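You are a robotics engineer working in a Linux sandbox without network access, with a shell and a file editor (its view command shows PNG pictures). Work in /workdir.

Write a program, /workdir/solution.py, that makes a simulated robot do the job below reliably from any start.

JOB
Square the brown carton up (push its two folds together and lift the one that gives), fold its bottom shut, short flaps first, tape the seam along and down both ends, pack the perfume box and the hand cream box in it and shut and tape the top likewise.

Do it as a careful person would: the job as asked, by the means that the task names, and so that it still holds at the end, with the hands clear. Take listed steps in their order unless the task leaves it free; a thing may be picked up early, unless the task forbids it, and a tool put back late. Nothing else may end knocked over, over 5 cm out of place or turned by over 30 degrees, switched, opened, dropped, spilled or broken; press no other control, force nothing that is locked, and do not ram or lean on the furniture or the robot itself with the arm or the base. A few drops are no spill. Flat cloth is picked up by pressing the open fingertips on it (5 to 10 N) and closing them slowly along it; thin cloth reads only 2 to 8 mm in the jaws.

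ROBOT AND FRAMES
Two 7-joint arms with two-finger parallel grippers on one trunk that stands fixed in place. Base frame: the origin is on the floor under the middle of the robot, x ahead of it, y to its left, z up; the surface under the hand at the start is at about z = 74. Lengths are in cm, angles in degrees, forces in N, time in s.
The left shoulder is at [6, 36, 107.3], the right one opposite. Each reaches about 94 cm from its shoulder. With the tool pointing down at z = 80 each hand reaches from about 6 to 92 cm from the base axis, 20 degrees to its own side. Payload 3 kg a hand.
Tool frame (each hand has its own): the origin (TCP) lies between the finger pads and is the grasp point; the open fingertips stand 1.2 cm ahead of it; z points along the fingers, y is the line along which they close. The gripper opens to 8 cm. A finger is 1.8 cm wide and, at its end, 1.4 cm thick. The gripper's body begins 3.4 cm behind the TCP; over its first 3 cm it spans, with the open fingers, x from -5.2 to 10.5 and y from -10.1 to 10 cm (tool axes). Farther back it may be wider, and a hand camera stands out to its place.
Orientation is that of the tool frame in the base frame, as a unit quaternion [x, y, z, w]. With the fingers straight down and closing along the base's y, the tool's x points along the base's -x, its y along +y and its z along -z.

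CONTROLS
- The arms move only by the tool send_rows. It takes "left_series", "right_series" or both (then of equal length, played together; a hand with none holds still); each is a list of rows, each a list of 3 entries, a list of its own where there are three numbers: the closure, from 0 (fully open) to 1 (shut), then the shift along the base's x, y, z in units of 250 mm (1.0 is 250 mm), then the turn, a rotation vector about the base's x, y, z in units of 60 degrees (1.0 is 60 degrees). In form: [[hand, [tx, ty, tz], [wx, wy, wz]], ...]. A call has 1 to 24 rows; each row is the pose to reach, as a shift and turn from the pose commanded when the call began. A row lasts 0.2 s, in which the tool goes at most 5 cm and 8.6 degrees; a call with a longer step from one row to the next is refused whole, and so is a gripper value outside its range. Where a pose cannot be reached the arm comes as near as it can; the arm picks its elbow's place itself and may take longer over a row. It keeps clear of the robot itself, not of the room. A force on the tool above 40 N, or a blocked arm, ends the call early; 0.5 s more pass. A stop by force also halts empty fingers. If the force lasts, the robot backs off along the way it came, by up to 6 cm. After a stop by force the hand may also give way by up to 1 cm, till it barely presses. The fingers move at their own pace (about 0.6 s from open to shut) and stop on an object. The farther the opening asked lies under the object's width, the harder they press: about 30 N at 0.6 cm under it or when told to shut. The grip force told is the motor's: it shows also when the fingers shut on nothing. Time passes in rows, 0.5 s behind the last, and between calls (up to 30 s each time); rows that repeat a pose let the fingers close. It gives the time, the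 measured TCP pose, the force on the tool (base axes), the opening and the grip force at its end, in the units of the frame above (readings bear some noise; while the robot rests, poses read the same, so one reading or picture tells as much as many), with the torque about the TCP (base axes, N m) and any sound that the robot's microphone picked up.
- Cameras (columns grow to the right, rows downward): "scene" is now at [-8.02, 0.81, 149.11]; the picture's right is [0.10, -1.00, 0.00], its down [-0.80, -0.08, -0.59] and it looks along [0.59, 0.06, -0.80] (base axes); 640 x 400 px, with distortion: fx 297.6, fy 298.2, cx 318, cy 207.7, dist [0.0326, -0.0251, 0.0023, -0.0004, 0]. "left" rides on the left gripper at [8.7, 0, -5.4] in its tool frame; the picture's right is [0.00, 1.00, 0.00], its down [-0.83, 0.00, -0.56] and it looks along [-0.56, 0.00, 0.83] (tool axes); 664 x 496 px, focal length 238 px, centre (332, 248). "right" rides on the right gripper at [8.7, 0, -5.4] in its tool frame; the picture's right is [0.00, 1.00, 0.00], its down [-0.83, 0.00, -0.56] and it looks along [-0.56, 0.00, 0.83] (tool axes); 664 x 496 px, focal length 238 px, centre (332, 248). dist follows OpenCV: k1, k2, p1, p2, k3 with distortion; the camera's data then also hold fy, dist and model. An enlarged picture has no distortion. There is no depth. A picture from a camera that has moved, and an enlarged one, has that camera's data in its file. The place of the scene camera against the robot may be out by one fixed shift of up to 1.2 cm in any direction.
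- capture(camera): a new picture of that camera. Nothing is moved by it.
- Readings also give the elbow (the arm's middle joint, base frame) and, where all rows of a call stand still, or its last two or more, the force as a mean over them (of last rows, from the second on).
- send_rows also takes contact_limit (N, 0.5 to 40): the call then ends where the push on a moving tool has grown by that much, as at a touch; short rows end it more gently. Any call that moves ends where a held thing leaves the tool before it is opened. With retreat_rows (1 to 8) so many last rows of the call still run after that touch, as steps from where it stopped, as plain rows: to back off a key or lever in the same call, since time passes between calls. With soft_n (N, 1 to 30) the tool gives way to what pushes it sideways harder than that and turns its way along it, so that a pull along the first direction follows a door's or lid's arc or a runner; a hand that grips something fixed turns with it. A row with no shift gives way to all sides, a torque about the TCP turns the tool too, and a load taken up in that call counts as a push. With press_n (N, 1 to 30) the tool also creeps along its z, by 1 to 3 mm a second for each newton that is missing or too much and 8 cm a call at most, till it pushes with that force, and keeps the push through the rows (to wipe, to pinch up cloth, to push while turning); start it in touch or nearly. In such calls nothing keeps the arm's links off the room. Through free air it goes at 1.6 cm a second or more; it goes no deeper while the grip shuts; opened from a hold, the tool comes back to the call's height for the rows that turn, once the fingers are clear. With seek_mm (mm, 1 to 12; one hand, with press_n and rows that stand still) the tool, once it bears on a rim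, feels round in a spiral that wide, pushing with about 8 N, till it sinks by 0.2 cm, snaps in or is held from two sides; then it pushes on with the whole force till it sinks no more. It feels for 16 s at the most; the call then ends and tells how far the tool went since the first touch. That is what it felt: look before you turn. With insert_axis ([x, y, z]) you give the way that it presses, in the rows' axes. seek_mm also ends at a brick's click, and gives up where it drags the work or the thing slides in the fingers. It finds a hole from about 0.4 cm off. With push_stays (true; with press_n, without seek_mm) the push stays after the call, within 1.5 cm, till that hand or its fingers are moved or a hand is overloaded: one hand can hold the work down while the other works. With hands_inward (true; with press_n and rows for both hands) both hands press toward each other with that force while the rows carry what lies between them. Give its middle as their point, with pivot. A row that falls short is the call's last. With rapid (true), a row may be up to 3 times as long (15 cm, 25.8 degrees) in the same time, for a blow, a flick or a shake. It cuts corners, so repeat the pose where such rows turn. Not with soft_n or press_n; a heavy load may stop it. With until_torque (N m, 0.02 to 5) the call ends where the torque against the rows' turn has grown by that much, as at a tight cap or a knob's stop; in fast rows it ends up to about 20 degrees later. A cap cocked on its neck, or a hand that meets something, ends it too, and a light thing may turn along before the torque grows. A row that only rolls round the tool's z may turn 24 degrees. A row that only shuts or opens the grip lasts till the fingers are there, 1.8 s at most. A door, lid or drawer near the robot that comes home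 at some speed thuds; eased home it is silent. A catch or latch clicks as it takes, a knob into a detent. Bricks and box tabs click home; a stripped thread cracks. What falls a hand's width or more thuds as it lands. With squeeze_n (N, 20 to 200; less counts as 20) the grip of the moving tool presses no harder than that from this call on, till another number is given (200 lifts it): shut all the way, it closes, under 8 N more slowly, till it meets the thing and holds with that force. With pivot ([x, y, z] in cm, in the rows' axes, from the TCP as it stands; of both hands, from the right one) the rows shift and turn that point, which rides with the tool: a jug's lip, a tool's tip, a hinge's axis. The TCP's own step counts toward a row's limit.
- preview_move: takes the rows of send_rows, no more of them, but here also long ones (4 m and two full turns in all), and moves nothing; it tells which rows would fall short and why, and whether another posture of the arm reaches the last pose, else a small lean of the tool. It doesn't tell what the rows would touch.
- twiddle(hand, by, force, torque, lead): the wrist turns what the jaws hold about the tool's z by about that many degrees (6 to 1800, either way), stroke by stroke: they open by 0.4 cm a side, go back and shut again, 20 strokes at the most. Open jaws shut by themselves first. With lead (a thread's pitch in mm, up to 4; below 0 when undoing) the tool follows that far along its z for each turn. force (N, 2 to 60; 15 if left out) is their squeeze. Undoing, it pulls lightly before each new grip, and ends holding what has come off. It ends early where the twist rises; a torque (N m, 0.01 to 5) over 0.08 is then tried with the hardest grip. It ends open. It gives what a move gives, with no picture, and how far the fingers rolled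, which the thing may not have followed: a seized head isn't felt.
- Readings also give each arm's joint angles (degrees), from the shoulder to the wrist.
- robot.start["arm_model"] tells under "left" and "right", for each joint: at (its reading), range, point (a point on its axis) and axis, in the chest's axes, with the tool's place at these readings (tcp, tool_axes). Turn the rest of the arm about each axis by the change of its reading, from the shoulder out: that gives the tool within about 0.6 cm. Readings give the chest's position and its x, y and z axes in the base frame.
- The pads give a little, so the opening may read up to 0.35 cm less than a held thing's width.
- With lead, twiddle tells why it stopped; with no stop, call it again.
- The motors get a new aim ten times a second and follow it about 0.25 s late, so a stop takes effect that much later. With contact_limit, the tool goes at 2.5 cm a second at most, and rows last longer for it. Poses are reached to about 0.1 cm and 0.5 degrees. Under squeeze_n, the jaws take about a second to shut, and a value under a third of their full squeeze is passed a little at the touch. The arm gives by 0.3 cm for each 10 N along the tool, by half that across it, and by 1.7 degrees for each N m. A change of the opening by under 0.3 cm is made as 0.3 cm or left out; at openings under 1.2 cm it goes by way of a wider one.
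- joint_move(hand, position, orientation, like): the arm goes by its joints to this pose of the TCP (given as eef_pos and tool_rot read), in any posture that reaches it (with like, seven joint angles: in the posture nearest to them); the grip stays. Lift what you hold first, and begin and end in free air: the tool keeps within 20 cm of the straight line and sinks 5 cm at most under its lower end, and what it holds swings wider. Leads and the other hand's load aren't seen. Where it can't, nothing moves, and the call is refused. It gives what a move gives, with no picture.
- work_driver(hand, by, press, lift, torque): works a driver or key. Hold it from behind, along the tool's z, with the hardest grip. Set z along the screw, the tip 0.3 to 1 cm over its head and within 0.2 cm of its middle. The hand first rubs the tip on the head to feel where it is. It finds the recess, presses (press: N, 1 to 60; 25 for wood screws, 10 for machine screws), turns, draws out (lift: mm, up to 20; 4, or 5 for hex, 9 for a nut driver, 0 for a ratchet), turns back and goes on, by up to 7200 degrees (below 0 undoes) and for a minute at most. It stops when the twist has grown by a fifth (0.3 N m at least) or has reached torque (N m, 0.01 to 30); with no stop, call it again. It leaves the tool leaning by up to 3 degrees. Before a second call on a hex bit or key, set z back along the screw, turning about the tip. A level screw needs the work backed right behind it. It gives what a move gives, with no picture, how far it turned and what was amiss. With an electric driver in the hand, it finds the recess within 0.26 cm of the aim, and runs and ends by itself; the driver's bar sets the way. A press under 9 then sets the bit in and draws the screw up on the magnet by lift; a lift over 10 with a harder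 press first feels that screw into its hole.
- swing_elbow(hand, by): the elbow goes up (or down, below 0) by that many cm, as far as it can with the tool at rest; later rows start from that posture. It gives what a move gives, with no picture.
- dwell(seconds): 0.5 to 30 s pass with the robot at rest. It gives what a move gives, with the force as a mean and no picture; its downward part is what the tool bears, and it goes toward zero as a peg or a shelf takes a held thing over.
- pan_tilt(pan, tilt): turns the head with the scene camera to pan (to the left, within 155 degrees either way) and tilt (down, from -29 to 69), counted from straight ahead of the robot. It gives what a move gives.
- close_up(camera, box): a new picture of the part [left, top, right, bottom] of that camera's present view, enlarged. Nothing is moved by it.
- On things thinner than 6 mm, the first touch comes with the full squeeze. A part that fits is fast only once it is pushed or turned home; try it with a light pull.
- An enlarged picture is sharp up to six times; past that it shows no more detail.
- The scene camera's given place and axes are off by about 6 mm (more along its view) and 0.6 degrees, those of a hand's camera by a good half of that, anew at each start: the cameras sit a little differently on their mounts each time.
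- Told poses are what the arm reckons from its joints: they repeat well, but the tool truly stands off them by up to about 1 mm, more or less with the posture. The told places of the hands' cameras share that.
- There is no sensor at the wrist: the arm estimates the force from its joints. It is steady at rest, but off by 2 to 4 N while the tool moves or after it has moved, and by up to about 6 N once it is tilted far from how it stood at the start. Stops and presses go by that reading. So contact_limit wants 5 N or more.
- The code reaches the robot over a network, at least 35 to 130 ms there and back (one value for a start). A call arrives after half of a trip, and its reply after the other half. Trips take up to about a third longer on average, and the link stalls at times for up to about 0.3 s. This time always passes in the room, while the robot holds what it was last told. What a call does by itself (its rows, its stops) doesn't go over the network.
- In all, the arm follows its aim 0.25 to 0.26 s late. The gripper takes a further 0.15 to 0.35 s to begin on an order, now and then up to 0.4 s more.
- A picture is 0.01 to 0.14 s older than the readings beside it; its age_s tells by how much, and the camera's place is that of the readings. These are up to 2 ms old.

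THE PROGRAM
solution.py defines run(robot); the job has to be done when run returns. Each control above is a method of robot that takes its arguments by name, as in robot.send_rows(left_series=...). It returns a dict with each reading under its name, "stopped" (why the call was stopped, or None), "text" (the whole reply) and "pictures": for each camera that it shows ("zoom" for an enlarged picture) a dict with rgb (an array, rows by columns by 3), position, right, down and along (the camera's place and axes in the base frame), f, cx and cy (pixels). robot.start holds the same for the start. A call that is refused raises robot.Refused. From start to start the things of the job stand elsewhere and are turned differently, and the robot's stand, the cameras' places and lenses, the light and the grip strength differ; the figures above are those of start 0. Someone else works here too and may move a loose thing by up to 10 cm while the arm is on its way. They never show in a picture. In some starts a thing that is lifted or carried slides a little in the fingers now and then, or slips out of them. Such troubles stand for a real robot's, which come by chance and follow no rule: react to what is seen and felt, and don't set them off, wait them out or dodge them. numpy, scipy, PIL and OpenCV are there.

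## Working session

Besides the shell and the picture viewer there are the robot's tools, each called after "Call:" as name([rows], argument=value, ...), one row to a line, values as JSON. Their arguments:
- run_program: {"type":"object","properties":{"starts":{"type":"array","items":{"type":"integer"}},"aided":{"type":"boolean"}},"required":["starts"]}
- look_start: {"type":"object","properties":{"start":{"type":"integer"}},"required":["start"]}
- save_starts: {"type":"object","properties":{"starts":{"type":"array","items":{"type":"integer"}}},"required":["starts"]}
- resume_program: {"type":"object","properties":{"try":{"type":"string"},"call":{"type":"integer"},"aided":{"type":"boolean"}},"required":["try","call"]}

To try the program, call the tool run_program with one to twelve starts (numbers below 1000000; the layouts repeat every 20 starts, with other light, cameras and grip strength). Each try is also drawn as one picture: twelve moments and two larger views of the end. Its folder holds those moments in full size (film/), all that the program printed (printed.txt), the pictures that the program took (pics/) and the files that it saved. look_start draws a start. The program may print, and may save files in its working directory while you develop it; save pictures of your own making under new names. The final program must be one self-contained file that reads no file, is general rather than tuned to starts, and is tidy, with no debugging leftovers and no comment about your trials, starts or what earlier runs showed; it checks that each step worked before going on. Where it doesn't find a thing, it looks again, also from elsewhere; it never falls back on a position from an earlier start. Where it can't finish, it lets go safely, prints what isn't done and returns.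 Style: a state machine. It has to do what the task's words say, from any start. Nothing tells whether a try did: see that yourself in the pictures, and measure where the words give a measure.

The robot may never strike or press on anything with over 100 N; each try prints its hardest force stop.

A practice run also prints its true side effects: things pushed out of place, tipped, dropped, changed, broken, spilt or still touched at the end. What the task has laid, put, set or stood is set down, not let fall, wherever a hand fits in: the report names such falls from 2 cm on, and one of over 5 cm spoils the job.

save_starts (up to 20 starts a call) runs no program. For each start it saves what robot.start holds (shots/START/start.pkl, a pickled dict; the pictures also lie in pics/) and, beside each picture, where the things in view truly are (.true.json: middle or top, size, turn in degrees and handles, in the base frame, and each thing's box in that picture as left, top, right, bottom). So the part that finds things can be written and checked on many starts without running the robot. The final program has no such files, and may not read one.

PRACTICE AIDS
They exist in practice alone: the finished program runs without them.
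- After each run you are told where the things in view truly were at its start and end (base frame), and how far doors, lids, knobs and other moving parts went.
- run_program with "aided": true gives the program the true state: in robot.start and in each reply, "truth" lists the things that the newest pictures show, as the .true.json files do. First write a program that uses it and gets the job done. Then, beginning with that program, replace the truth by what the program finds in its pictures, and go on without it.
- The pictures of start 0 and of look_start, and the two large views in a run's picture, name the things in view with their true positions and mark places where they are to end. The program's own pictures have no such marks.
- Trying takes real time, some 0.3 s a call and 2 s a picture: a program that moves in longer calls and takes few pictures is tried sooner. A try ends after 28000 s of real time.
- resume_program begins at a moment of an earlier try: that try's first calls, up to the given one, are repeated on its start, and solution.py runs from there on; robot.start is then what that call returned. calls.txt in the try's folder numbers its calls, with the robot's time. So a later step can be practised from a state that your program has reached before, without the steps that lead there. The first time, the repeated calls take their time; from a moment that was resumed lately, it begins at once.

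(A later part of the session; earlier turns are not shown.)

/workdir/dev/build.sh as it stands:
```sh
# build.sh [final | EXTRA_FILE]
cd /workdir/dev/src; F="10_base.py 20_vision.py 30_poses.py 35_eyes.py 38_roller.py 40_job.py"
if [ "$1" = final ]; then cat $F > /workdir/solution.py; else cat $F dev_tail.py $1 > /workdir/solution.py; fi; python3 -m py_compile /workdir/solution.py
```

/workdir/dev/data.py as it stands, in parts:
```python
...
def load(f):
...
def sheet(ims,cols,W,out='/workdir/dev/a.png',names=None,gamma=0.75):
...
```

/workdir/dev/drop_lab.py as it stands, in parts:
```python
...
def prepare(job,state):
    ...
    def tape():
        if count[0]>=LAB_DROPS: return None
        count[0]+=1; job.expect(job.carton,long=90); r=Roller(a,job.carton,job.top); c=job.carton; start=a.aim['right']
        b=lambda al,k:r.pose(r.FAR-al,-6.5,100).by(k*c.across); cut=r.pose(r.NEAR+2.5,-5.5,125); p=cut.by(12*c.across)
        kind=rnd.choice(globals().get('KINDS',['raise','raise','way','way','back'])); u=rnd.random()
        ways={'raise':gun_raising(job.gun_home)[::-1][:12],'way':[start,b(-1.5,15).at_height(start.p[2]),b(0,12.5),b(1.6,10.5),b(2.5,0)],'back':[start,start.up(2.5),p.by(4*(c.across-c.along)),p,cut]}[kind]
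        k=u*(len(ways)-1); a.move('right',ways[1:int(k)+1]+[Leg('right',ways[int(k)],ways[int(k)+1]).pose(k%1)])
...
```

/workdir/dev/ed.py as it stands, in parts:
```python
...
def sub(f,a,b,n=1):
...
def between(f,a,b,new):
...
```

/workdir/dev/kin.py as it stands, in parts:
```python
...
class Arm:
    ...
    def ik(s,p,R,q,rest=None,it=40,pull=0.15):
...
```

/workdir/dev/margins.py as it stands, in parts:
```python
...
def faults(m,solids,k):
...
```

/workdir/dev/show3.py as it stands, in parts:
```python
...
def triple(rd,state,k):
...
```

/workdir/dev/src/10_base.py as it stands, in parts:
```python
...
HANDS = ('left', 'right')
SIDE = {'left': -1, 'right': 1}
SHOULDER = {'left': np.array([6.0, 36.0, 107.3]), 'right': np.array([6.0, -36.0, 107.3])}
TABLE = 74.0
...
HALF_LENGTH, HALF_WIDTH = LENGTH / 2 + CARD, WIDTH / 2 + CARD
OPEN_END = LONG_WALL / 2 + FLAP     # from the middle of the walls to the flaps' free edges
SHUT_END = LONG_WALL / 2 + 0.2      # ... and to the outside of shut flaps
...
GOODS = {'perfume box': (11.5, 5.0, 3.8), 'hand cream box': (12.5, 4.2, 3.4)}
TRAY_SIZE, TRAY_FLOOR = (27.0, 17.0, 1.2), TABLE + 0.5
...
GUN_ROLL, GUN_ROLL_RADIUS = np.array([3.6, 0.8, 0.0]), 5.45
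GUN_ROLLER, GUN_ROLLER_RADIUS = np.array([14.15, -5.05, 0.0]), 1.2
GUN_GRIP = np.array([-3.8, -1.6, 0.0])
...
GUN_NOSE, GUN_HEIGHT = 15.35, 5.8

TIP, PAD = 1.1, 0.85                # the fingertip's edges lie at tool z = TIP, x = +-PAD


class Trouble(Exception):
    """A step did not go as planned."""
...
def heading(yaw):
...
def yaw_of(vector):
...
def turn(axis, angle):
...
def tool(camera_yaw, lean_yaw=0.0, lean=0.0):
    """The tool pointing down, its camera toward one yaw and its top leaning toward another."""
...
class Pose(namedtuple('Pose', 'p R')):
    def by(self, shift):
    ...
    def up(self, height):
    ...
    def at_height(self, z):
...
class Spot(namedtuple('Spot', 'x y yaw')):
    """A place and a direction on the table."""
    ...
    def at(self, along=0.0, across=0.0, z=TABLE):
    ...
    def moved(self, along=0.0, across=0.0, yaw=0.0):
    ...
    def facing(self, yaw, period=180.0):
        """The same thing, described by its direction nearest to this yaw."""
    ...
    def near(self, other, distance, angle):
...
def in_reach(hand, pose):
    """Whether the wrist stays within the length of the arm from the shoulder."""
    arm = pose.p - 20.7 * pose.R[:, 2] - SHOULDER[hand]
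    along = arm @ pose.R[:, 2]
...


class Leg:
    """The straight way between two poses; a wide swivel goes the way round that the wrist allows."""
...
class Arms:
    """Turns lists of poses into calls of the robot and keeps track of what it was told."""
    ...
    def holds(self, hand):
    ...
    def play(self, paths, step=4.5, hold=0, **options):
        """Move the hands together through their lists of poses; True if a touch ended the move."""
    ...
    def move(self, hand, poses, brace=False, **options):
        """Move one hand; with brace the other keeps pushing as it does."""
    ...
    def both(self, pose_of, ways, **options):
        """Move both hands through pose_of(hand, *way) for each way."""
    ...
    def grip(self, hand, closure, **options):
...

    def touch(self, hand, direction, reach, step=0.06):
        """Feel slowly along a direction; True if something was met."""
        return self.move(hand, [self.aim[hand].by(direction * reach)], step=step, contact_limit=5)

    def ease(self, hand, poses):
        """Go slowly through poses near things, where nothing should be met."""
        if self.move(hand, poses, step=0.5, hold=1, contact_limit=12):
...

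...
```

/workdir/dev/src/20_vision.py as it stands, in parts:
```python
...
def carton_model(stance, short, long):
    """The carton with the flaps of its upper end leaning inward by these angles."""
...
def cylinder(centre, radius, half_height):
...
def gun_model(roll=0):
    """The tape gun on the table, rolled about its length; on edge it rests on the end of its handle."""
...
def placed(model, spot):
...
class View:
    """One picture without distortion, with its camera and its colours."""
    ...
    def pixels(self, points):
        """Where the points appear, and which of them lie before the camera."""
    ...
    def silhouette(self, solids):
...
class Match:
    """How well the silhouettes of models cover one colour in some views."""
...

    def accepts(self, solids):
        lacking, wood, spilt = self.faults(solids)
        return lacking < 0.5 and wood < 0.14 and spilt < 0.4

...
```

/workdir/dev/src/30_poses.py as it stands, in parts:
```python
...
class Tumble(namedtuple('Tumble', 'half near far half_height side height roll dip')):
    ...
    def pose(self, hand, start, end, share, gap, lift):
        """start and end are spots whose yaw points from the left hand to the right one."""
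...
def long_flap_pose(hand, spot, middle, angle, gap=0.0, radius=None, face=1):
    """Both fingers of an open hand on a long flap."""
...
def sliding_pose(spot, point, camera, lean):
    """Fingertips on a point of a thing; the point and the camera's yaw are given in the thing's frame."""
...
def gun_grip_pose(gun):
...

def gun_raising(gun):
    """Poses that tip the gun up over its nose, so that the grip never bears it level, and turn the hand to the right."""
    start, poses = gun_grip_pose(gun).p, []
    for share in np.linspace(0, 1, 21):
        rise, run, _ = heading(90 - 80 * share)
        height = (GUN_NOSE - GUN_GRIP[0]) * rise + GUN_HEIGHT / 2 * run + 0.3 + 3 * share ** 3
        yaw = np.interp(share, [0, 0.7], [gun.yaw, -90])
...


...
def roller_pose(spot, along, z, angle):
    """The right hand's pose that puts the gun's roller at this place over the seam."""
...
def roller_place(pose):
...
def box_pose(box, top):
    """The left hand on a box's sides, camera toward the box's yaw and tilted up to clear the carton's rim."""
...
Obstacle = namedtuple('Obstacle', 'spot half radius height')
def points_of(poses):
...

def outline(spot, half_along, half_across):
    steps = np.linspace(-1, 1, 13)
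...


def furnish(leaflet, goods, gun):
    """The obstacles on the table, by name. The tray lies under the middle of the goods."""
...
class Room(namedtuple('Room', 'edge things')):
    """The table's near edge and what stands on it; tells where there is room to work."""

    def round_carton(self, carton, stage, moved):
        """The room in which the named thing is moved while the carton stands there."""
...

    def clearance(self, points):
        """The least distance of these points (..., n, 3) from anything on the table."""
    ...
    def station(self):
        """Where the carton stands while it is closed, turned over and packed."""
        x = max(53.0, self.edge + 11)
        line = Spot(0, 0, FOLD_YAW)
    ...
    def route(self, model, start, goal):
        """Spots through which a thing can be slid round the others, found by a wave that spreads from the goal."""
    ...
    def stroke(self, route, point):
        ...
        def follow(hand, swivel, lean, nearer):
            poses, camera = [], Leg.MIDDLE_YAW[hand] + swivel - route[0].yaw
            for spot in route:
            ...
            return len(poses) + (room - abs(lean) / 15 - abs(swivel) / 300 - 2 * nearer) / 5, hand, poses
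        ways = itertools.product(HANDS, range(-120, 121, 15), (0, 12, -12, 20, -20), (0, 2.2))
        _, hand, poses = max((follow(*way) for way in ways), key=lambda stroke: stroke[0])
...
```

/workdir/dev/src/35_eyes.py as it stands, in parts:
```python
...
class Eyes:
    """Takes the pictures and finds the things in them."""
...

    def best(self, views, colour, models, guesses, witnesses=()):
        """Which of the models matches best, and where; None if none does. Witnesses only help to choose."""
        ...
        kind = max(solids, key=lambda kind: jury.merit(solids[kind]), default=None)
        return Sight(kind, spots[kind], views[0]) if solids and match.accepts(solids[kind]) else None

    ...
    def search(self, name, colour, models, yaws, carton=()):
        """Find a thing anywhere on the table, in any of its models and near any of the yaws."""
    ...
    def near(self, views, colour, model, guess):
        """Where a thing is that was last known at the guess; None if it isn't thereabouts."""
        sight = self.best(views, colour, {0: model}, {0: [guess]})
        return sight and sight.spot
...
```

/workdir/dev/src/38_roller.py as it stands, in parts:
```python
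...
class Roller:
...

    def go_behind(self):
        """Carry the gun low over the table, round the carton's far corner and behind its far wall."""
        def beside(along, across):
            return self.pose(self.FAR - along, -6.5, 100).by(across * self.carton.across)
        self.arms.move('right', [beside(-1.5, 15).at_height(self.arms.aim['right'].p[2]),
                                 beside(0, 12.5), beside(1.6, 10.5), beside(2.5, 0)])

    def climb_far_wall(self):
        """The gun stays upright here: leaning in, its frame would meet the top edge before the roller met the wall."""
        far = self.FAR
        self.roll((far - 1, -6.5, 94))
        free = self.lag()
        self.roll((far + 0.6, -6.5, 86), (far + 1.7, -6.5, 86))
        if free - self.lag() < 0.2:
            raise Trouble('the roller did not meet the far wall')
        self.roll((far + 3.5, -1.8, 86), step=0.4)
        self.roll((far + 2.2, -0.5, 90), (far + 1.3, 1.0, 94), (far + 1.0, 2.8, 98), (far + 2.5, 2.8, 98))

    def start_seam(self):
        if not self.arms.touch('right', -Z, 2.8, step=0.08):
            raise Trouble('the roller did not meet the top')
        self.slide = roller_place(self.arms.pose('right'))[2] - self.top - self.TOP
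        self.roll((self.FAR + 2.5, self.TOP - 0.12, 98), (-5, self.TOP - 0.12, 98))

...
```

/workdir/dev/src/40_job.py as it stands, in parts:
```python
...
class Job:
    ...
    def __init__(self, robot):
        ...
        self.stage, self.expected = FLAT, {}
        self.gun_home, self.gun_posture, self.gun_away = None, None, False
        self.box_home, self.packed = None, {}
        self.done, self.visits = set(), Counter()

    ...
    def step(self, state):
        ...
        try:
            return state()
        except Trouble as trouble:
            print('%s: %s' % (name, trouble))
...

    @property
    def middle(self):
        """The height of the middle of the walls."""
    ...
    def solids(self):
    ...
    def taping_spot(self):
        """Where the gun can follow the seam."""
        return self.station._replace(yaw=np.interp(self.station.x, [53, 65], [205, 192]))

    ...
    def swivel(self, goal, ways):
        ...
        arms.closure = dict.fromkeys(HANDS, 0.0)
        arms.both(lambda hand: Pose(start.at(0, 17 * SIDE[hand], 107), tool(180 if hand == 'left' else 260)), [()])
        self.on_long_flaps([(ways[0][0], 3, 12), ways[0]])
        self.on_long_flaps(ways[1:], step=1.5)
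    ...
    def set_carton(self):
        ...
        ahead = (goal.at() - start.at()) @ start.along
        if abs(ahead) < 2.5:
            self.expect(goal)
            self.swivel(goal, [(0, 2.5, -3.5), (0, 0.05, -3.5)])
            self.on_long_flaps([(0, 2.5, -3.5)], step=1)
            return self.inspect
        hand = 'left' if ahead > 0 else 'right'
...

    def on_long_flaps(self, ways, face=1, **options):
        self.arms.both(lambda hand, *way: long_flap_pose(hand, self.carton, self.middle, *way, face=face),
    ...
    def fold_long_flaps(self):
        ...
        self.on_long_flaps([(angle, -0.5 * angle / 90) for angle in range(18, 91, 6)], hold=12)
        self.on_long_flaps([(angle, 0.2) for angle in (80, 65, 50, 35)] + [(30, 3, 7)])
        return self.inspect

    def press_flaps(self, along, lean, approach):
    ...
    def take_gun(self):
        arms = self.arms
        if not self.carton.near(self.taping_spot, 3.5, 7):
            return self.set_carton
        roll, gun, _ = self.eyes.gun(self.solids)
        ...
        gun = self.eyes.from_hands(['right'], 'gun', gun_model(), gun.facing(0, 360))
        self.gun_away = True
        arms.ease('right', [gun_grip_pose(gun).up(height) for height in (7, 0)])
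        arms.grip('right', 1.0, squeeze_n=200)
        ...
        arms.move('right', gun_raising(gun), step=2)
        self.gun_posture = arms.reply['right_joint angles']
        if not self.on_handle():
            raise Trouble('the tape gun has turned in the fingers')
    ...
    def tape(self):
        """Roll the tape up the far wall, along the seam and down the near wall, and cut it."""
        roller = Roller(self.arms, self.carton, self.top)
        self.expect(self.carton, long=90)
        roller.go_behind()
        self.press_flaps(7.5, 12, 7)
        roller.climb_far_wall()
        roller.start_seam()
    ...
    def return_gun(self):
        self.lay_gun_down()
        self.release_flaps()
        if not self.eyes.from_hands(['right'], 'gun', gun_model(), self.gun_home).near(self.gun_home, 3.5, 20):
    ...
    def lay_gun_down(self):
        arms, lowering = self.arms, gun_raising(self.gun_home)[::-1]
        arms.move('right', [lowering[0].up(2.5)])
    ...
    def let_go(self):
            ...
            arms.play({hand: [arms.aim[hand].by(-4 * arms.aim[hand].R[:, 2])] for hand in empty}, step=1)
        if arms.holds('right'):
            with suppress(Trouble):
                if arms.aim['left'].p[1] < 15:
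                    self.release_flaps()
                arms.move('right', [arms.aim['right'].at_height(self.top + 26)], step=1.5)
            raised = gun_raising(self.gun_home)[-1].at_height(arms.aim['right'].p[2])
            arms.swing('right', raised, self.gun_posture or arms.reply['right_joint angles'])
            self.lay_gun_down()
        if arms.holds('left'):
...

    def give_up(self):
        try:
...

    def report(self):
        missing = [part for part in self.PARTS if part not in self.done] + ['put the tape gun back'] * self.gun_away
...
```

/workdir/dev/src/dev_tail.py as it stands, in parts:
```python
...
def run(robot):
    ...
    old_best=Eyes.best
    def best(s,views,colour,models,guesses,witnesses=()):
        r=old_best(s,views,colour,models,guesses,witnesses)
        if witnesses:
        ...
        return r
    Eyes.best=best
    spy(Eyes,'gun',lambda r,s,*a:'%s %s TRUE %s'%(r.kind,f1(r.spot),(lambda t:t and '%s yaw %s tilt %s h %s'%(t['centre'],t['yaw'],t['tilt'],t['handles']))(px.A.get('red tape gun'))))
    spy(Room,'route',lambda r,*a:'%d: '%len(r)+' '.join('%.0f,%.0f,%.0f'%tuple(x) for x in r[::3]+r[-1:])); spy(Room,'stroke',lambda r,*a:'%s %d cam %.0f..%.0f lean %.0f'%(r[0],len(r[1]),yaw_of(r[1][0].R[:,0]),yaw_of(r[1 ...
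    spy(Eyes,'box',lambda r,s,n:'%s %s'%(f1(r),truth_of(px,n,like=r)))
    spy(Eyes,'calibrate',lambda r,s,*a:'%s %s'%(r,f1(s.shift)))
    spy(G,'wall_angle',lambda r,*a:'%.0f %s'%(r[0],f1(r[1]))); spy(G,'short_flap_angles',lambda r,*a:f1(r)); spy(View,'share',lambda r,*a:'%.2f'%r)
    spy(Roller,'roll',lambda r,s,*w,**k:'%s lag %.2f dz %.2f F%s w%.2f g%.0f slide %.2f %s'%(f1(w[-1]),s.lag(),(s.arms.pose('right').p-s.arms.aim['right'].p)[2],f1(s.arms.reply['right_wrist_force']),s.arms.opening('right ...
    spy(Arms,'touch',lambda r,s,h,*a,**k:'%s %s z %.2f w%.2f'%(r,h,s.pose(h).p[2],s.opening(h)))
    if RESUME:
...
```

View /workdir/runs/081_start19/film.png

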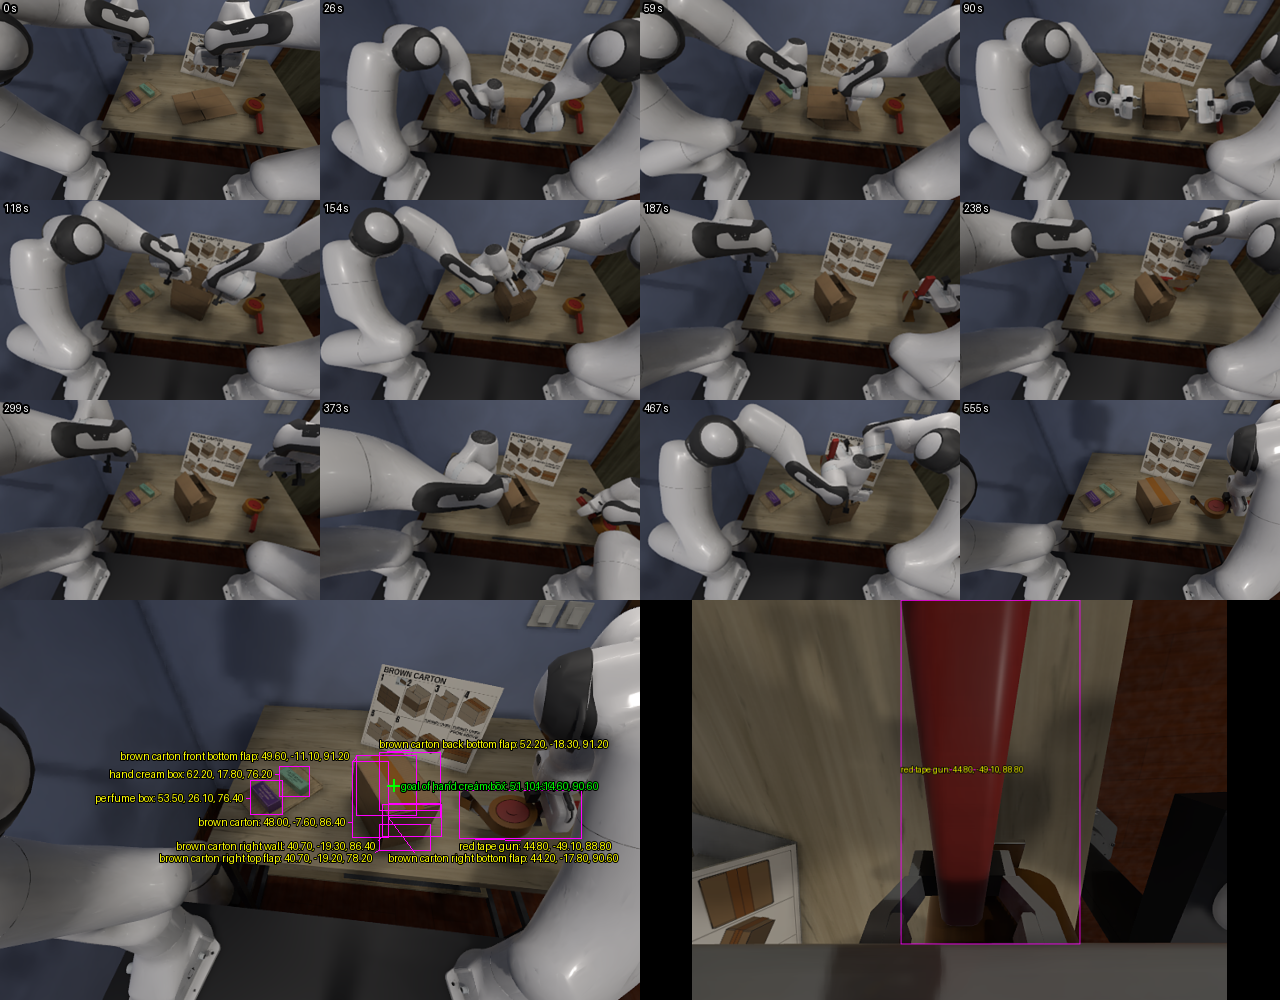

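```bash
cd /workdir; cat > dev/tape_room.py <<'E'
import sys,pickle; sys.path.insert(0,'/workdir/dev')
for f in ('10_base','20_vision','30_poses'): exec(open('/workdir/dev/src/%s.py'%f).read())
from kin import Arm
A=Arm(pickle.load(open('/workdir/shots/3/start.pkl','rb')),'right')
NEAR=HALF_LENGTH+1.2; FAR=-NEAR
def gunpts(pose):
    R=pose.R@tool(180).T; P=np.vstack([cylinder(GUN_ROLL,5.45,2.6),cylinder(GUN_ROLLER,1.2,2.6)]); return (P-GUN_GRIP)@R.T+pose.p
def shoulder(pose,j1=-29):
    e=pose.p+pose.R[:,0]*np.linspace(6,11.5,6)[:,None]-SHOULDER['right']; a=heading(j1+90); t=np.clip(e@a,-8,8)
    return np.linalg.norm(e-t[:,None]*a,axis=1).min()
def leaf(P,foot=75.9): 
    P=P[P[:,2]<102]; return ((foot+.51*(P[:,2]-74)-P[:,0])*.891).min() if len(P) else 99
top=TABLE+OPEN_END+SHUT_END
print('calib: touched',shoulder(roller_pose(Spot(53,-12.8,205),NEAR+1.5,top-1.7,158).by(.69*roller_pose(Spot(53,-12.8,205),0,0,158).R[:,0])),'free',shoulder(roller_pose(Spot(53.1,-12.8,205),NEAR+1.5,top-1.7,158)),'hard',shoulder(roller_pose(Spot(50,-14.4,200.5),NEAR+1.5,top-1.7,158)))
for x,yaw in[(53,205),(55,205),(55,208),(56,205),(56,208),(57,205),(57,202),(60,197.4),(60,201)]:
  for y in(-15,-10):
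    c=Spot(x,y,yaw); side=lambda al,k,z=85:roller_pose(c,FAR-al,z,100).by(k*c.across)
    way=[side(-1.5,15),side(0,12.5),side(1.6,10.5),side(2,0),side(2,0,75.2),roller_pose(c,FAR+1,top+2.8,98)]
    q=[-29,37,11,101,57,106,33]; out=[]
    for p in way:
        q,e,m=A.ik(p.p,p.R,q,it=60); out.append('%d%s'%(q[3],'!' if e>.2 else '')+('' if in_reach('right',p) else '*'))
    p=roller_pose(c,NEAR+1.5,top-1.7,158)
    print(x,y,yaw,'shoulder %.1f'%shoulder(p),'leaflet gun',np.round([leaf(gunpts(w)) for w in way[2:5]],1),'hand %.1f'%min(leaf(points_of([w])) for w in way),'J4',out)
E
python3 dev/tape_room.py
```

```text
calib: touched 7.05137643444469 free 7.737997061864642 hard 4.324547753139438
53 -15 205 shoulder 8.2 leaflet gun [6.  9.7 5.2] hand 4.2 J4 ['72', '72', '70', '84', '80', '90']
53 -10 205 shoulder 7.9 leaflet gun [6.  9.7 5.2] hand 4.2 J4 ['74', '73', '71', '82', '78', '88']
55 -15 205 shoulder 9.9 leaflet gun [4.2 7.9 3.4] hand 2.4 J4 ['64', '64', '62', '78', '74', '84']
55 -10 205 shoulder 9.7 leaflet gun [4.2 7.9 3.4] hand 2.4 J4 ['66', '65', '63', '76', '72', '83']
55 -15 208 shoulder 11.4 leaflet gun [4.2 8.2 3.8] hand 1.9 J4 ['56', '57', '56', '75', '70', '81']
55 -10 208 shoulder 10.3 leaflet gun [4.2 8.2 3.8] hand 1.9 J4 ['59', '59', '56', '72', '68', '80']
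56 -15 205 shoulder 10.8 leaflet gun [3.3 7.  2.5] hand 1.5 J4 ['59', '59', '57', '74', '70', '81']
56 -10 205 shoulder 10.6 leaflet gun [3.3 7.  2.5] hand 1.5 J4 ['62', '61', '58', '72', '68', '80']
56 -15 208 shoulder 12.3 leaflet gun [3.3 7.3 2.9] hand 1.1 J4 ['51', '52', '50', '71', '67', '78']
56 -10 208 shoulder 11.3 leaflet gun [3.3 7.3 2.9] hand 1.1 J4 ['54', '53', '50', '69', '64', '76']
57 -15 205 shoulder 11.7 leaflet gun [2.5 6.1 1.6] hand 0.6 J4 ['54', '54', '51', '71', '66', '78']
57 -10 205 shoulder 11.5 leaflet gun [2.5 6.1 1.6] hand 0.6 J4 ['57', '56', '53', '68', '64', '76']
57 -15 202 shoulder 10.6 leaflet gun [2.6 5.8 1.3] hand 1.2 J4 ['61', '61', '59', '74', '70', '81']
57 -10 202 shoulder 11.3 leaflet gun [2.6 5.8 1.3] hand 1.2 J4 ['64', '63', '60', '72', '68', '80']
60 -15 197.4 shoulder 12.5 leaflet gun [ 0.3  2.7 -1.7] hand -1.3 J4 ['59', '57', '54', '68', '63', '76']
60 -10 197.4 shoulder 14.2 leaflet gun [ 0.3  2.7 -1.7] hand -1.3 J4 ['62', '60', '56', '67', '62', '75']
60 -15 201 shoulder 13.2 leaflet gun [-0.   3.  -1.4] hand -1.4 J4 ['47*', '47*', '42*', '63', '58', '72']
60 -10 201 shoulder 14.0 leaflet gun [-0.   3.  -1.4] hand -1.4 J4 ['52', '50', '44*', '61', '56', '70']
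```

```bash
cd /workdir
cat dev/layouts.py | cut -c1-200 | head -12; cat > dev/grip_room.py <<'E'
import sys,pickle,glob,json,re; sys.path.insert(0,'/workdir/dev')
for f in ('10_base','20_vision','30_poses'): exec(open('/workdir/dev/src/%s.py'%f).read())
EDGE=[31,49,38.5,25.5,39.5,29.5,27,40.5,31,35.5,39.5,40,40.5,29.5,31,25,36,30,24.5,31]
GUN={7:(60,-50,0),8:(52,-50,0),19:(50.8,-52.8,-13)}
def layout(k):
    T={}
    for f in glob.glob('/workdir/shots/%d/pics/*.true.json'%k):
        d=json.load(open(f)); T.update({t['name']:t for t in (d if isinstance(d,list) else d['things'])})
    S=lambda n:Spot(*T[n]['centre'][:2],T[n]['yaw'])
    if k in(7,8):
        m=re.search(r'gun \[(.*?)\] flat',open('/workdir/runs/074_start%d/log.txt'%k).read()); GUN[k]=tuple(map(float,m.group(1).split()))
    gun=S('red tape gun') if 'red tape gun' in T else Spot(*GUN[k]); goods={n:S(n) for n in GOODS}
    return Room(EDGE[k],furnish(Spot(EDGE[k]+52,-20,0),goods,gun)),goods,gun
if __name__=='__main__' and 'grip_room' in sys.argv[0]:
  for k in range(20):
    room,goods,gun=layout(k); st=room.station(); st=st._replace(x=max(55.5,st.x))
    R=Room(0,{'c':[Obstacle(st,(HALF_LENGTH,HALF_WIDTH),0,17),Obstacle(st,(11,13.7),0,14.8)]}); o=''
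    for n,b in goods.items():
        c=[R.clearance(points_of([box_pose(b.facing(75).moved(yaw=f),TRAY_FLOOR+GOODS[n][2]).up(h) for h in(0,3,6,9)])) for f in(0,180)]
        o+=' | %s %.1f (flipped %.1f)'%(np.round(b.facing(75)).astype(int),*c)
    print(k,np.round(st[:2],1),o)
E
python3 dev/grip_room.py
```

```text
import json,numpy as np,cv2,math
edge={0:31,1:50.5,2:39,3:27,4:40,5:30,6:30,7:40,8:31,9:35,10:39,11:40,12:40,13:30,14:31,15:26,16:36,17:30,18:26,19:31}
def load(s):
    T={}
    for c in('scene','left','right'):
        for t in json.load(open(f'/workdir/shots/{s}/pics/000_{c}.true.json'))['things']: T.setdefault(t['name'],t)
    if 'brown carton' not in T:
        t=T.get('brown carton inside')
        if t is not None:
            yaw=t['yaw']; u,v=yv(yaw); c=np.array(t['top'][:2])+4.3*v
        else:
            print(s,list(T)); yaw=0; c=np.array([0,0])
0 [ 55.5 -13. ]  | [51 28  6] 14.6 (flipped 15.2) | [53 16 11] 3.3 (flipped 5.2)
1 [ 60. -15.]  | [78 18 36] 16.1 (flipped 16.4) | [70 27 41] 21.0 (flipped 21.7)
2 [ 55.5 -14. ]  | [77 11 52] 10.8 (flipped 11.0) | [67 18 56] 12.6 (flipped 13.3)
3 [ 55.5 -10. ]  | [50 29 26] 12.1 (flipped 14.3) | [55 18 31] 4.6 (flipped 5.9)
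4 [ 55.5 -13. ]  | [ 56  19 135] 6.7 (flipped 8.0) | [ 64  28 140] 17.9 (flipped 19.0)
5 [ 55.5 -13. ]  | [48 19 72] 9.1 (flipped 7.2) | [59 16 77] 7.3 (flipped 7.3)
6 [ 55.5 -13. ]  | [ 55  26 114] 15.4 (flipped 16.8) | [ 44  21 119] 11.0 (flipped 9.4)
7 [ 55.5 -12. ]  | [ 56  26 125] 13.4 (flipped 15.8) | [ 66  34 130] 23.4 (flipped 25.1)
8 [ 55.5 -10. ]  | [60 23 21] 10.2 (flipped 12.6) | [56 34 26] 18.9 (flipped 21.4)
9 [ 55.5 -13. ]  | [58 21 85] 11.4 (flipped 11.7) | [46 22 90] 10.5 (flipped 9.9)
10 [ 55.5 -14. ]  | [55 22 51] 13.3 (flipped 12.0) | [64 15 56] 8.7 (flipped 9.1)
11 [ 55.5 -14. ]  | [ 64  26 136] 17.0 (flipped 18.3) | [ 56  16 141] 6.0 (flipped 6.8)
12 [ 55.5 -15. ]  | [ 59  21 164] 13.0 (flipped 12.6) | [ 56  10 -11] 0.5 (flipped 1.2)
13 [ 55.5 -14. ]  | [ 50  13 115] 4.3 (flipped 3.4) | [ 61  18 119] 9.5 (flipped 11.4)
14 [ 55.5 -14. ]  | [ 65  19 124] 11.0 (flipped 12.8) | [ 55  11 129] 0.7 (flipped 2.2)
15 [55.5 -9. ]  | [65 25 89] 14.0 (flipped 14.1) | [53 25 93] 9.9 (flipped 9.3)
16 [ 55.5 -13. ]  | [50 28 18] 13.8 (flipped 15.3) | [54 16 23] 4.7 (flipped 6.9)
17 [ 55.5 -12. ]  | [ 55  22 131] 8.9 (flipped 10.9) | [ 64  30 136] 19.7 (flipped 21.1)
18 [ 55.5 -11. ]  | [52 26 54] 13.5 (flipped 12.4) | [62 19 59] 9.0 (flipped 9.5)
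19 [ 55.5 -13. ]  | [54 26 44] 15.5 (flipped 15.4) | [62 18 49] 9.9 (flipped 9.8)
```

```bash
cd /workdir; grep -l "forearm" runs/0[78]*/log.txt; f=$(grep -l "forearm" runs/0[78]*/log.txt | tail -1); grep -B8 -A3 "forearm" $f | cut -c1-230; d=$(dirname $f); grep -E "^ *(19[6-9]|20[0-5])\b" $d/calls.txt | cut -c1-200
```

```text
runs/080_start4/log.txt
    gun 0 [61.0 -44.8 342.2] TRUE [60.7, -44.7, 76.9] yaw -19.0 tilt 0 h [[51.3, -43.3, 76.9]] (7.3s)
STATE #189 t=391 take_gun elbows 0 0
STATE #189 t=391 set_carton elbows 0 0
STATE #193 t=414 inspect elbows 31 -34
    carton ('bottom up', 92, 50) [50.9 -21.1 167.2] planned [50.8 -21.5 165.5] err(al -0.05 ac -0.15 yaw -0.6) Kbf=49 Kw=93 fbf=50 lbf=93 lw=87 rbf=94 rw=87 (0.2s)
STATE #197 t=418 take_gun elbows 31 -32
STATE #197 t=418 set_carton elbows 0 0
STATE #202 t=431 inspect elbows 34 -36
   #203 send_rows [] stopped in row 7 (left hand): the arm was blocked (forearm on something outside); the commanded pose is now the measured one
    carton ('bottom up', 92, 50) [54.9 -11.9 203.2] planned [53.0 -13.0 205.0] err(al -0.09 ac -0.14 yaw 0.7) Kbf=49 Kw=93 fbf=50 lbf=93 rbf=94 rw=87 (0.3s)
STATE #206 t=440 take_gun elbows 44 -36
    gun 0 [61.1 -44.7 342.0] TRUE [60.7, -44.7, 76.9] yaw -19.0 tilt 0 h [[51.3, -43.3, 76.9]] (6.1s)
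196 418.4 s joint_move
197 418.5 s close_up
198 421.4 s send_rows
199 425.6 s send_rows
200 426.6 s send_rows
201 429.9 s send_rows
202 431.1 s send_rows
203 433.4 s send_rows
204 436.9 s joint_move
205 440.1 s joint_move
```

```bash
cd /workdir; ls runs/080_start4 | grep -v pkl | head -40; ls runs/080_start4/film; cat > /tmp/a.py <<'E'
import sys,pickle; sys.path.insert(0,'/workdir/dev')
for f in ('10_base','20_vision','30_poses'): exec(open('/workdir/dev/src/%s.py'%f).read())
from kin import Arm
A=Arm(pickle.load(open('/workdir/shots/3/start.pkl','rb')),'left')
p=long_flap_pose('left',Spot(53,-13,205),TABLE+OPEN_END,0,2.5,-3.5); print(p.p,p.R[:,2])
l=p.at_height(107); g=l.by(.2*(Arms.PARK['left'].p-l.p)); print(l.p,g.p, 'wrist',g.p-20.7*g.R[:,2])
E
python3 /tmp/a.py; grep "STATE.*take_gun" runs/08[1]*/log.txt | cut -c1-80
```

```text
S157_inspect.st
S161_fetch_gun.st
S169_inspect.st
S173_fetch_gun.st
S182_inspect.st
S186_fetch_gun.st
S189_set_carton.st
S189_take_gun.st
S193_inspect.st
S197_set_carton.st
S197_take_gun.st
S202_inspect.st
S206_take_gun.st
S214_tape.st
S216_recover.st
S220_inspect.st
S224_fetch_gun.st
S231_inspect.st
S235_fetch_gun.st
S238_take_gun.st
S246_tape.st
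S248_recover.st
S252_inspect.st
S256_fetch_gun.st
S264_inspect.st
S268_fetch_gun.st
S276_inspect.st
S280_fetch_gun.st
S288_inspect.st
S292_fetch_gun.st
S299_inspect.st
S303_fetch_gun.st
S306_take_gun.st
S314_tape.st
S316_recover.st
S320_inspect.st
S324_fetch_gun.st
S331_recover.st
S335_inspect.st
S339_fetch_gun.st
00_323s.png
01_342s.png
02_386s.png
03_407s.png
04_454s.png
05_486s.png
06_540s.png
07_570s.png
08_638s.png
09_675s.png
10_751s.png
11_781s.png
[48.09963911 -2.49114215 88.64693857] [ 0.1786062  -0.38302222 -0.90630779]
[ 48.09963911  -2.49114215 107.        ] [ 47.47971128   3.20708628 107.6       ] wrist [ 43.78256304  11.13564627 126.36057119]
runs/081_start13/log.txt:STATE #84 t=166 take_gun elbows 46 -35
runs/081_start13/log.txt:STATE #234 t=510 take_gun elbows 48 -34
runs/081_start16/log.txt:STATE #83 t=169 take_gun elbows 46 -34
runs/081_start16/log.txt:STATE #142 t=311 take_gun elbows 0 0
runs/081_start16/log.txt:STATE #292 t=675 take_gun elbows 49 -34
runs/081_start17/log.txt:STATE #83 t=167 take_gun elbows 48 -34
runs/081_start17/log.txt:STATE #234 t=508 take_gun elbows 50 -34
runs/081_start18/log.txt:STATE #83 t=173 take_gun elbows 46 -34
runs/081_start18/log.txt:STATE #232 t=529 take_gun elbows 48 -34
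runs/081_start19/log.txt:STATE #83 t=164 take_gun elbows 46 -34
runs/081_start19/log.txt:STATE #137 t=291 take_gun elbows 0 0
runs/081_start19/log.txt:STATE #189 t=427 take_gun elbows 0 0
```

```bash
cd /workdir; for s in 13 17; do grep "^STATE" runs/081_start$s/log.txt | awk '{printf "%s:%s,%s ", prev, $6, $7; prev=$4} END {print ""}' | sed -e 's/[a-z_]*:0,0 //g'; done
```

```text
survey:35,-36 place_flat:24,-36 square:32,-40 inspect:31,-34 stand_up:35,-47 fold_short_flaps:32,-34 inspect:32,-32 fold_long_flaps:38,-36 inspect:46,-35 take_gun:31,-50 tape:31,-44 return_gun:31,-49 inspect:31,-36 check_tape:31,-32 turn_onto_end:33,-42 inspect:34,-41 turn_onto_bottom:30,-38 inspect:34,-38 open_top:31,-35 inspect:36,-35 pack:31,-32 inspect:31,-32 pack:30,-32 inspect:31,-32 fold_short_flaps:32,-34 inspect:32,-33 fold_long_flaps:38,-38 inspect:48,-34 take_gun:31,-50 tape:31,-46 return_gun:34,-50 inspect:31,-36 check_tape:31,-32 
survey:36,-34 place_flat:27,-33 square:33,-36 inspect:31,-38 stand_up:35,-44 fold_short_flaps:32,-34 inspect:32,-32 fold_long_flaps:40,-36 inspect:48,-34 take_gun:32,-48 tape:32,-43 return_gun:31,-48 inspect:31,-34 check_tape:31,-32 turn_onto_end:34,-41 inspect:34,-40 turn_onto_bottom:31,-37 inspect:34,-37 open_top:31,-35 inspect:38,-34 pack:33,-32 inspect:31,-32 pack:33,-32 inspect:31,-32 fold_short_flaps:32,-34 inspect:32,-33 fold_long_flaps:40,-37 inspect:50,-34 take_gun:31,-49 tape:31,-46 return_gun:33,-48 inspect:31,-34 check_tape:31,-32 
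```

```bash
cd /workdir; cat dev/ed.py; cat > /tmp/e.py <<'E'
exec(open('/workdir/dev/ed.py').read())
between(B,"    def touch(self","    def ease(",'''    def touch(self, hand, direction, reach, step=0.06):
        """Feel slowly along a direction; True if something was met. The first stop may be the force reading's whim."""
        goal = self.aim[hand].by(direction * reach)
        return all(self.move(hand, [goal], step=step, contact_limit=5) for _ in range(2))

''')
sub(V,'''    def accepts(self, solids):
        lacking, wood, spilt = self.faults(solids)
        return lacking < 0.5 and wood < 0.14 and spilt < 0.4''','''    def accepts(self, solids, slack):
        lacking, wood, spilt = self.faults(solids)
        return lacking < 0.5 and wood < 0.14 * slack and spilt < 0.4 * slack''')
sub(E,"def best(self, views, colour, models, guesses, witnesses=()):","def best(self, views, colour, models, guesses, witnesses=(), slack=1.0):")
sub(E,"match.accepts(solids[kind])","match.accepts(solids[kind], slack)")
sub(E,"{0: model}, {0: [guess]})","{0: model}, {0: [guess]}, slack=1.7)")
sub(T,"def best(s,views,colour,models,guesses,witnesses=()):\n        r=old_best(s,views,colour,models,guesses,witnesses)","def best(s,views,colour,models,guesses,witnesses=(),slack=1.0):\n        r=old_best(s,views,colour,models,guesses,witnesses,slack)")
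sub(T,"    Eyes.best=best\n","""    Eyes.best=best
    old_acc=Match.accepts
    def accepts(s,solids,slack):
        f=s.faults(solids); r=old_acc(s,solids,slack)
        if max(f[0]/.5,f[1]/.14/slack,f[2]/.4/slack)>.7: log('    MARGIN #%d'%px.n,r,'%.2f %.2f %.2f slack %.1f'%(*f,slack))
        return r
    Match.accepts=accepts
""")
sub(P,"x = max(53.0, self.edge + 11)","x = max(55.5, self.edge + 11)")
sub(P,'''def gun_raising(gun):
    """Poses that tip the gun up over its nose, so that the grip never bears it level, and turn the hand to the right."""
    start, poses = gun_grip_pose(gun).p, []''','''def gun_raising(gun, slide=0.0):
    """Poses that tip the gun up over its nose, so that the grip never bears it level, and turn the hand about."""
    start, poses = gun_grip_pose(gun.moved(-slide)).p, []''')
sub(P,"(GUN_NOSE - GUN_GRIP[0]) * rise","(GUN_NOSE - GUN_GRIP[0] + slide) * rise")
between(P,"    def round_carton(","    def clearance(",'''    def round_carton(self, carton, stage, *without):
        """The room with the carton standing in it, and without the named things."""
        bounds = [(solid.min(0), solid.max(0)) for solid in carton_model(*stage)]
        parts = [Obstacle(carton.moved(*(low + high)[:2] / 2), (high - low)[:2] / 2, 0, high[2]) for low, high in bounds]
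        return Room(self.edge, {**self.things, **dict.fromkeys(without, []), 'carton': parts})

''')
sub(P,'''def outline(spot''','''def forearm_points(hand, pose):
    """The underside of the forearm, which runs level from the wrist when the arm is stretched."""
    wrist = pose.p - WRIST * pose.R[:, 2]
    forearm = Spot(*wrist[:2], yaw_of(SHOULDER[hand] - wrist))
    return np.array([forearm.at(along, across, wrist[2] - depth)
                     for along, depth in ((9, 7), (16, 6), (24, 4)) for across in (-5, 0, 5)])


def outline(spot''')
sub(B,"arm = pose.p - 20.7 * pose.R[:, 2]","arm = pose.p - WRIST * pose.R[:, 2]")
sub(B,"TIP, PAD = 1.1, 0.85                # the fingertip's edges lie at tool z = TIP, x = +-PAD\n","TIP, PAD = 1.1, 0.85                # the fingertip's edges lie at tool z = TIP, x = +-PAD\nWRIST = 20.7                        # ... and the wrist joint this far behind the TCP\n")
between(P,"            poses, camera = [], Leg.MIDDLE_YAW","        ways = itertools.product(HANDS",'''            poses, gaps, camera = [], [], Leg.MIDDLE_YAW[hand] + swivel - route[0].yaw
            for spot in route:
                pose = sliding_pose(spot, point - heading(-route[0].yaw) * nearer, camera, lean)
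                gap = self.clearance(np.vstack([points_of([pose]), forearm_points(hand, pose)]))
                if (abs(swivel + spot.yaw - route[0].yaw) > 120 or not in_reach(hand, pose)
                        or pose.p[1] * SIDE[hand] > 14 or gap < 0.5):
                    break
                poses.append(pose)
                gaps.append(min(gap, 3))
            return len(poses) + (np.mean(gaps or 0) - abs(lean) / 15 - abs(swivel) / 300 - 2 * nearer) / 5, hand, poses
''')
between(R,"    def go_behind(","    def climb_far_wall(",'''    def go_behind(self):
        """Carry the gun round the carton's far corner and behind its far wall, well over the table."""
        def beside(along, across):
            return self.pose(self.FAR - along, TABLE + 11 - self.top, 100).by(across * self.carton.across)
        self.arms.move('right', [beside(-1.5, 15), beside(0, 12.5), beside(1.6, 10.5), beside(2.2, 0)])

    def feel(self, level, reach, step):
        """Lower the roller on a level face; where it stops tells how far the gun has slid in the fingers."""
        if not self.arms.touch('right', -Z, reach, step):
            raise Trouble('the roller met nothing')
        self.slide = roller_place(self.arms.pose('right'))[2] - level - GUN_ROLLER_RADIUS

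    def check_grip(self):
        self.feel(TABLE, 11, 0.2)
        self.roll((self.FAR - 2.2, -6.5, 100), step=2)
        if abs(self.slide) > 1:
            raise Trouble('the tape gun has slid in the fingers')

''')
between(R,"        if not self.arms.touch('right', -Z, 2.8","        self.roll((self.FAR + 2.5, self.TOP - 0.12","        self.feel(self.top, 2.8, 0.08)\n")
sub(J,"np.interp(self.station.x, [53, 65], [205, 192])","np.interp(self.station.x, [56, 65], [205, 189])")
sub(J,"self.gun_home, self.gun_posture, self.gun_away = None, None, False","self.gun_home, self.gun_away, self.roller = None, False, None")
sub(J,"self.done, self.visits = set(), Counter()","self.done, self.visits, self.failures = set(), Counter(), 0")
between(J,"        try:\n            return state()","    @property\n    def middle",'''        try:
            state, self.failures = state(), 0
        except Trouble as trouble:
            print('%s: %s' % (name, trouble))
            self.failures += 1
            state = self.recover if self.failures < 3 else self.put_down
        return state

''')
sub(J,"""        arms.both(lambda hand: Pose(start.at(0, 17 * SIDE[hand], 107), tool(180 if hand == 'left' else 260)), [()])
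""","""        self.over_long_flaps()
""")
sub(J,"    def on_long_flaps(self",'''    def over_long_flaps(self):
        """Both hands stand upright over the long sides, so that the elbows stay in."""
        self.arms.play({hand: [Pose(self.carton.at(0, 17 * SIDE[hand], 107), tool(yaw))]
                        for hand, yaw in zip(HANDS, (180, 260))})

    def on_long_flaps(self''')
sub(J,"if abs(ahead) < 2.5:","if abs(ahead) < 1.2:")
sub(J,"""            self.on_long_flaps([(0, 2.5, -3.5)], step=1)
""","""            self.on_long_flaps([(0, 2.5, -3.5), (0, 3, 6)], step=1)
            self.over_long_flaps()
""")
sub(J,"""[(30, 3, 7)])
""","""[(30, 3, 7)])
        self.over_long_flaps()
""")
sub(J,"""        if not self.carton.near(self.taping_spot, 3.5, 7):
""","""        if not self.carton.near(self.taping_spot.moved(-1.5), 3, 7):
""")
sub(J,"        self.gun_away = True\n        arms.ease","        self.gun_away, self.roller = True, Roller(arms, self.carton, self.top)\n        arms.ease")
sub(J,"        self.gun_posture = arms.reply['right_joint angles']\n","")
sub(J,"roller = Roller(self.arms, self.carton, self.top)\n        self.expect","roller = self.roller\n        self.expect")
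sub(J,"        roller.climb_far_wall()","        roller.check_grip()\n        roller.climb_far_wall()")
sub(J,"gun_raising(self.gun_home)[::-1]","gun_raising(self.gun_home, self.roller.slide)[::-1]")
between(J,"        if arms.holds('right'):\n            with suppress","            self.lay_gun_down()\n        if arms.holds('left')",'''        if arms.holds('right'):
            if arms.aim['left'].p[1] < 15:
                self.release_flaps()
            if arms.aim['right'].p[1] > self.gun_home.y + 10:
                height = self.top + 26 + self.roller.slide
                arms.move('right', [arms.aim['right'].at_height(height)], step=1.5)
                arms.move('right', [gun_raising(self.gun_home)[-1].at_height(height)])
''')
between(J,"    def give_up(self):","    def report(",'''    def put_down(self):
        """Set down right under the hand what could not be brought back."""
        for hand in filter(self.arms.holds, HANDS):
            with suppress(Trouble):
                self.arms.touch(hand, -Z, 40, step=0.2)
            self.arms.grip(hand, 0.2)
        return self.recover

    def give_up(self):
        for attempt in (self.let_go, self.put_down, self.arms.park):
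            with suppress(Trouble):
                attempt()
        return self.report

''')
E
python3 /tmp/e.py && bash dev/build.sh && sed -i "s/r=Roller(a,job.carton,job.top)/r=job.roller/; s/b=lambda al,k:r.pose(r.FAR-al,-6.5,100)/b=lambda al,k:r.pose(r.FAR-al,85-job.top,100)/; s/b(-1.5,15).at_height(start.p\[2\])/b(-1.5,15)/" dev/drop_lab.py
cat > /tmp/a.py <<'E'
exec(open('/workdir/dev/show3.py').read().split("if sys.argv[0].endswith('show3")[0])
rd='/workdir/runs/080_start4'; D=triple(rd,'fetch_gun',-1); z=load(sorted(glob.glob(rd+'/*fetch_gun_zoom.pkl'))[-1])
g=Spot(65.6,-36.6,-159); ims=[]
for d in(z,D['right']):
    v=View(d['pic']); im=d['pic']['rgb'].copy(); S=placed(gun_model(180),g); R=turn(Z,g.yaw)@turn(X,180)
    for x in range(6,18,2):
        for y in range(-6,8,2):
            p=v.pixels((R@np.array([x,y,2.4])+g.at(z=76.7))[None])[0][0]; cv2.circle(im,tuple(np.int32(p)),1,(0,255,255) if (x,y)!=(14,0) else (255,0,255),-1)
    c,_=cv2.findContours(v.silhouette(S),1,1); cv2.drawContours(im,c,-1,(0,255,0),1); px=v.pixels(np.vstack(S))[0]; a,b=np.int32(px.min(0)-25).clip(0),np.int32(px.max(0)+25); ims.append(cv2.resize(im[a[1]:b[1],a[0]:b[0]],(700,520),interpolation=cv2.INTER_CUBIC))
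sheet(ims,2,700)
E
python3 /tmp/a.py
```

```text
B,V,P,E,R,J,T=['/workdir/dev/src/%s.py'%n for n in ('10_base','20_vision','30_poses','35_eyes','38_roller','40_job','dev_tail')]
def sub(f,a,b,n=1):
    s=open(f).read(); assert a in s,(f,a); open(f,'w').write(s.replace(a,b,n))
def between(f,a,b,new):
    s=open(f).read(); i=s.index(a); j=s.index(b,i); open(f,'w').write(s[:i]+new+s[j:])
```

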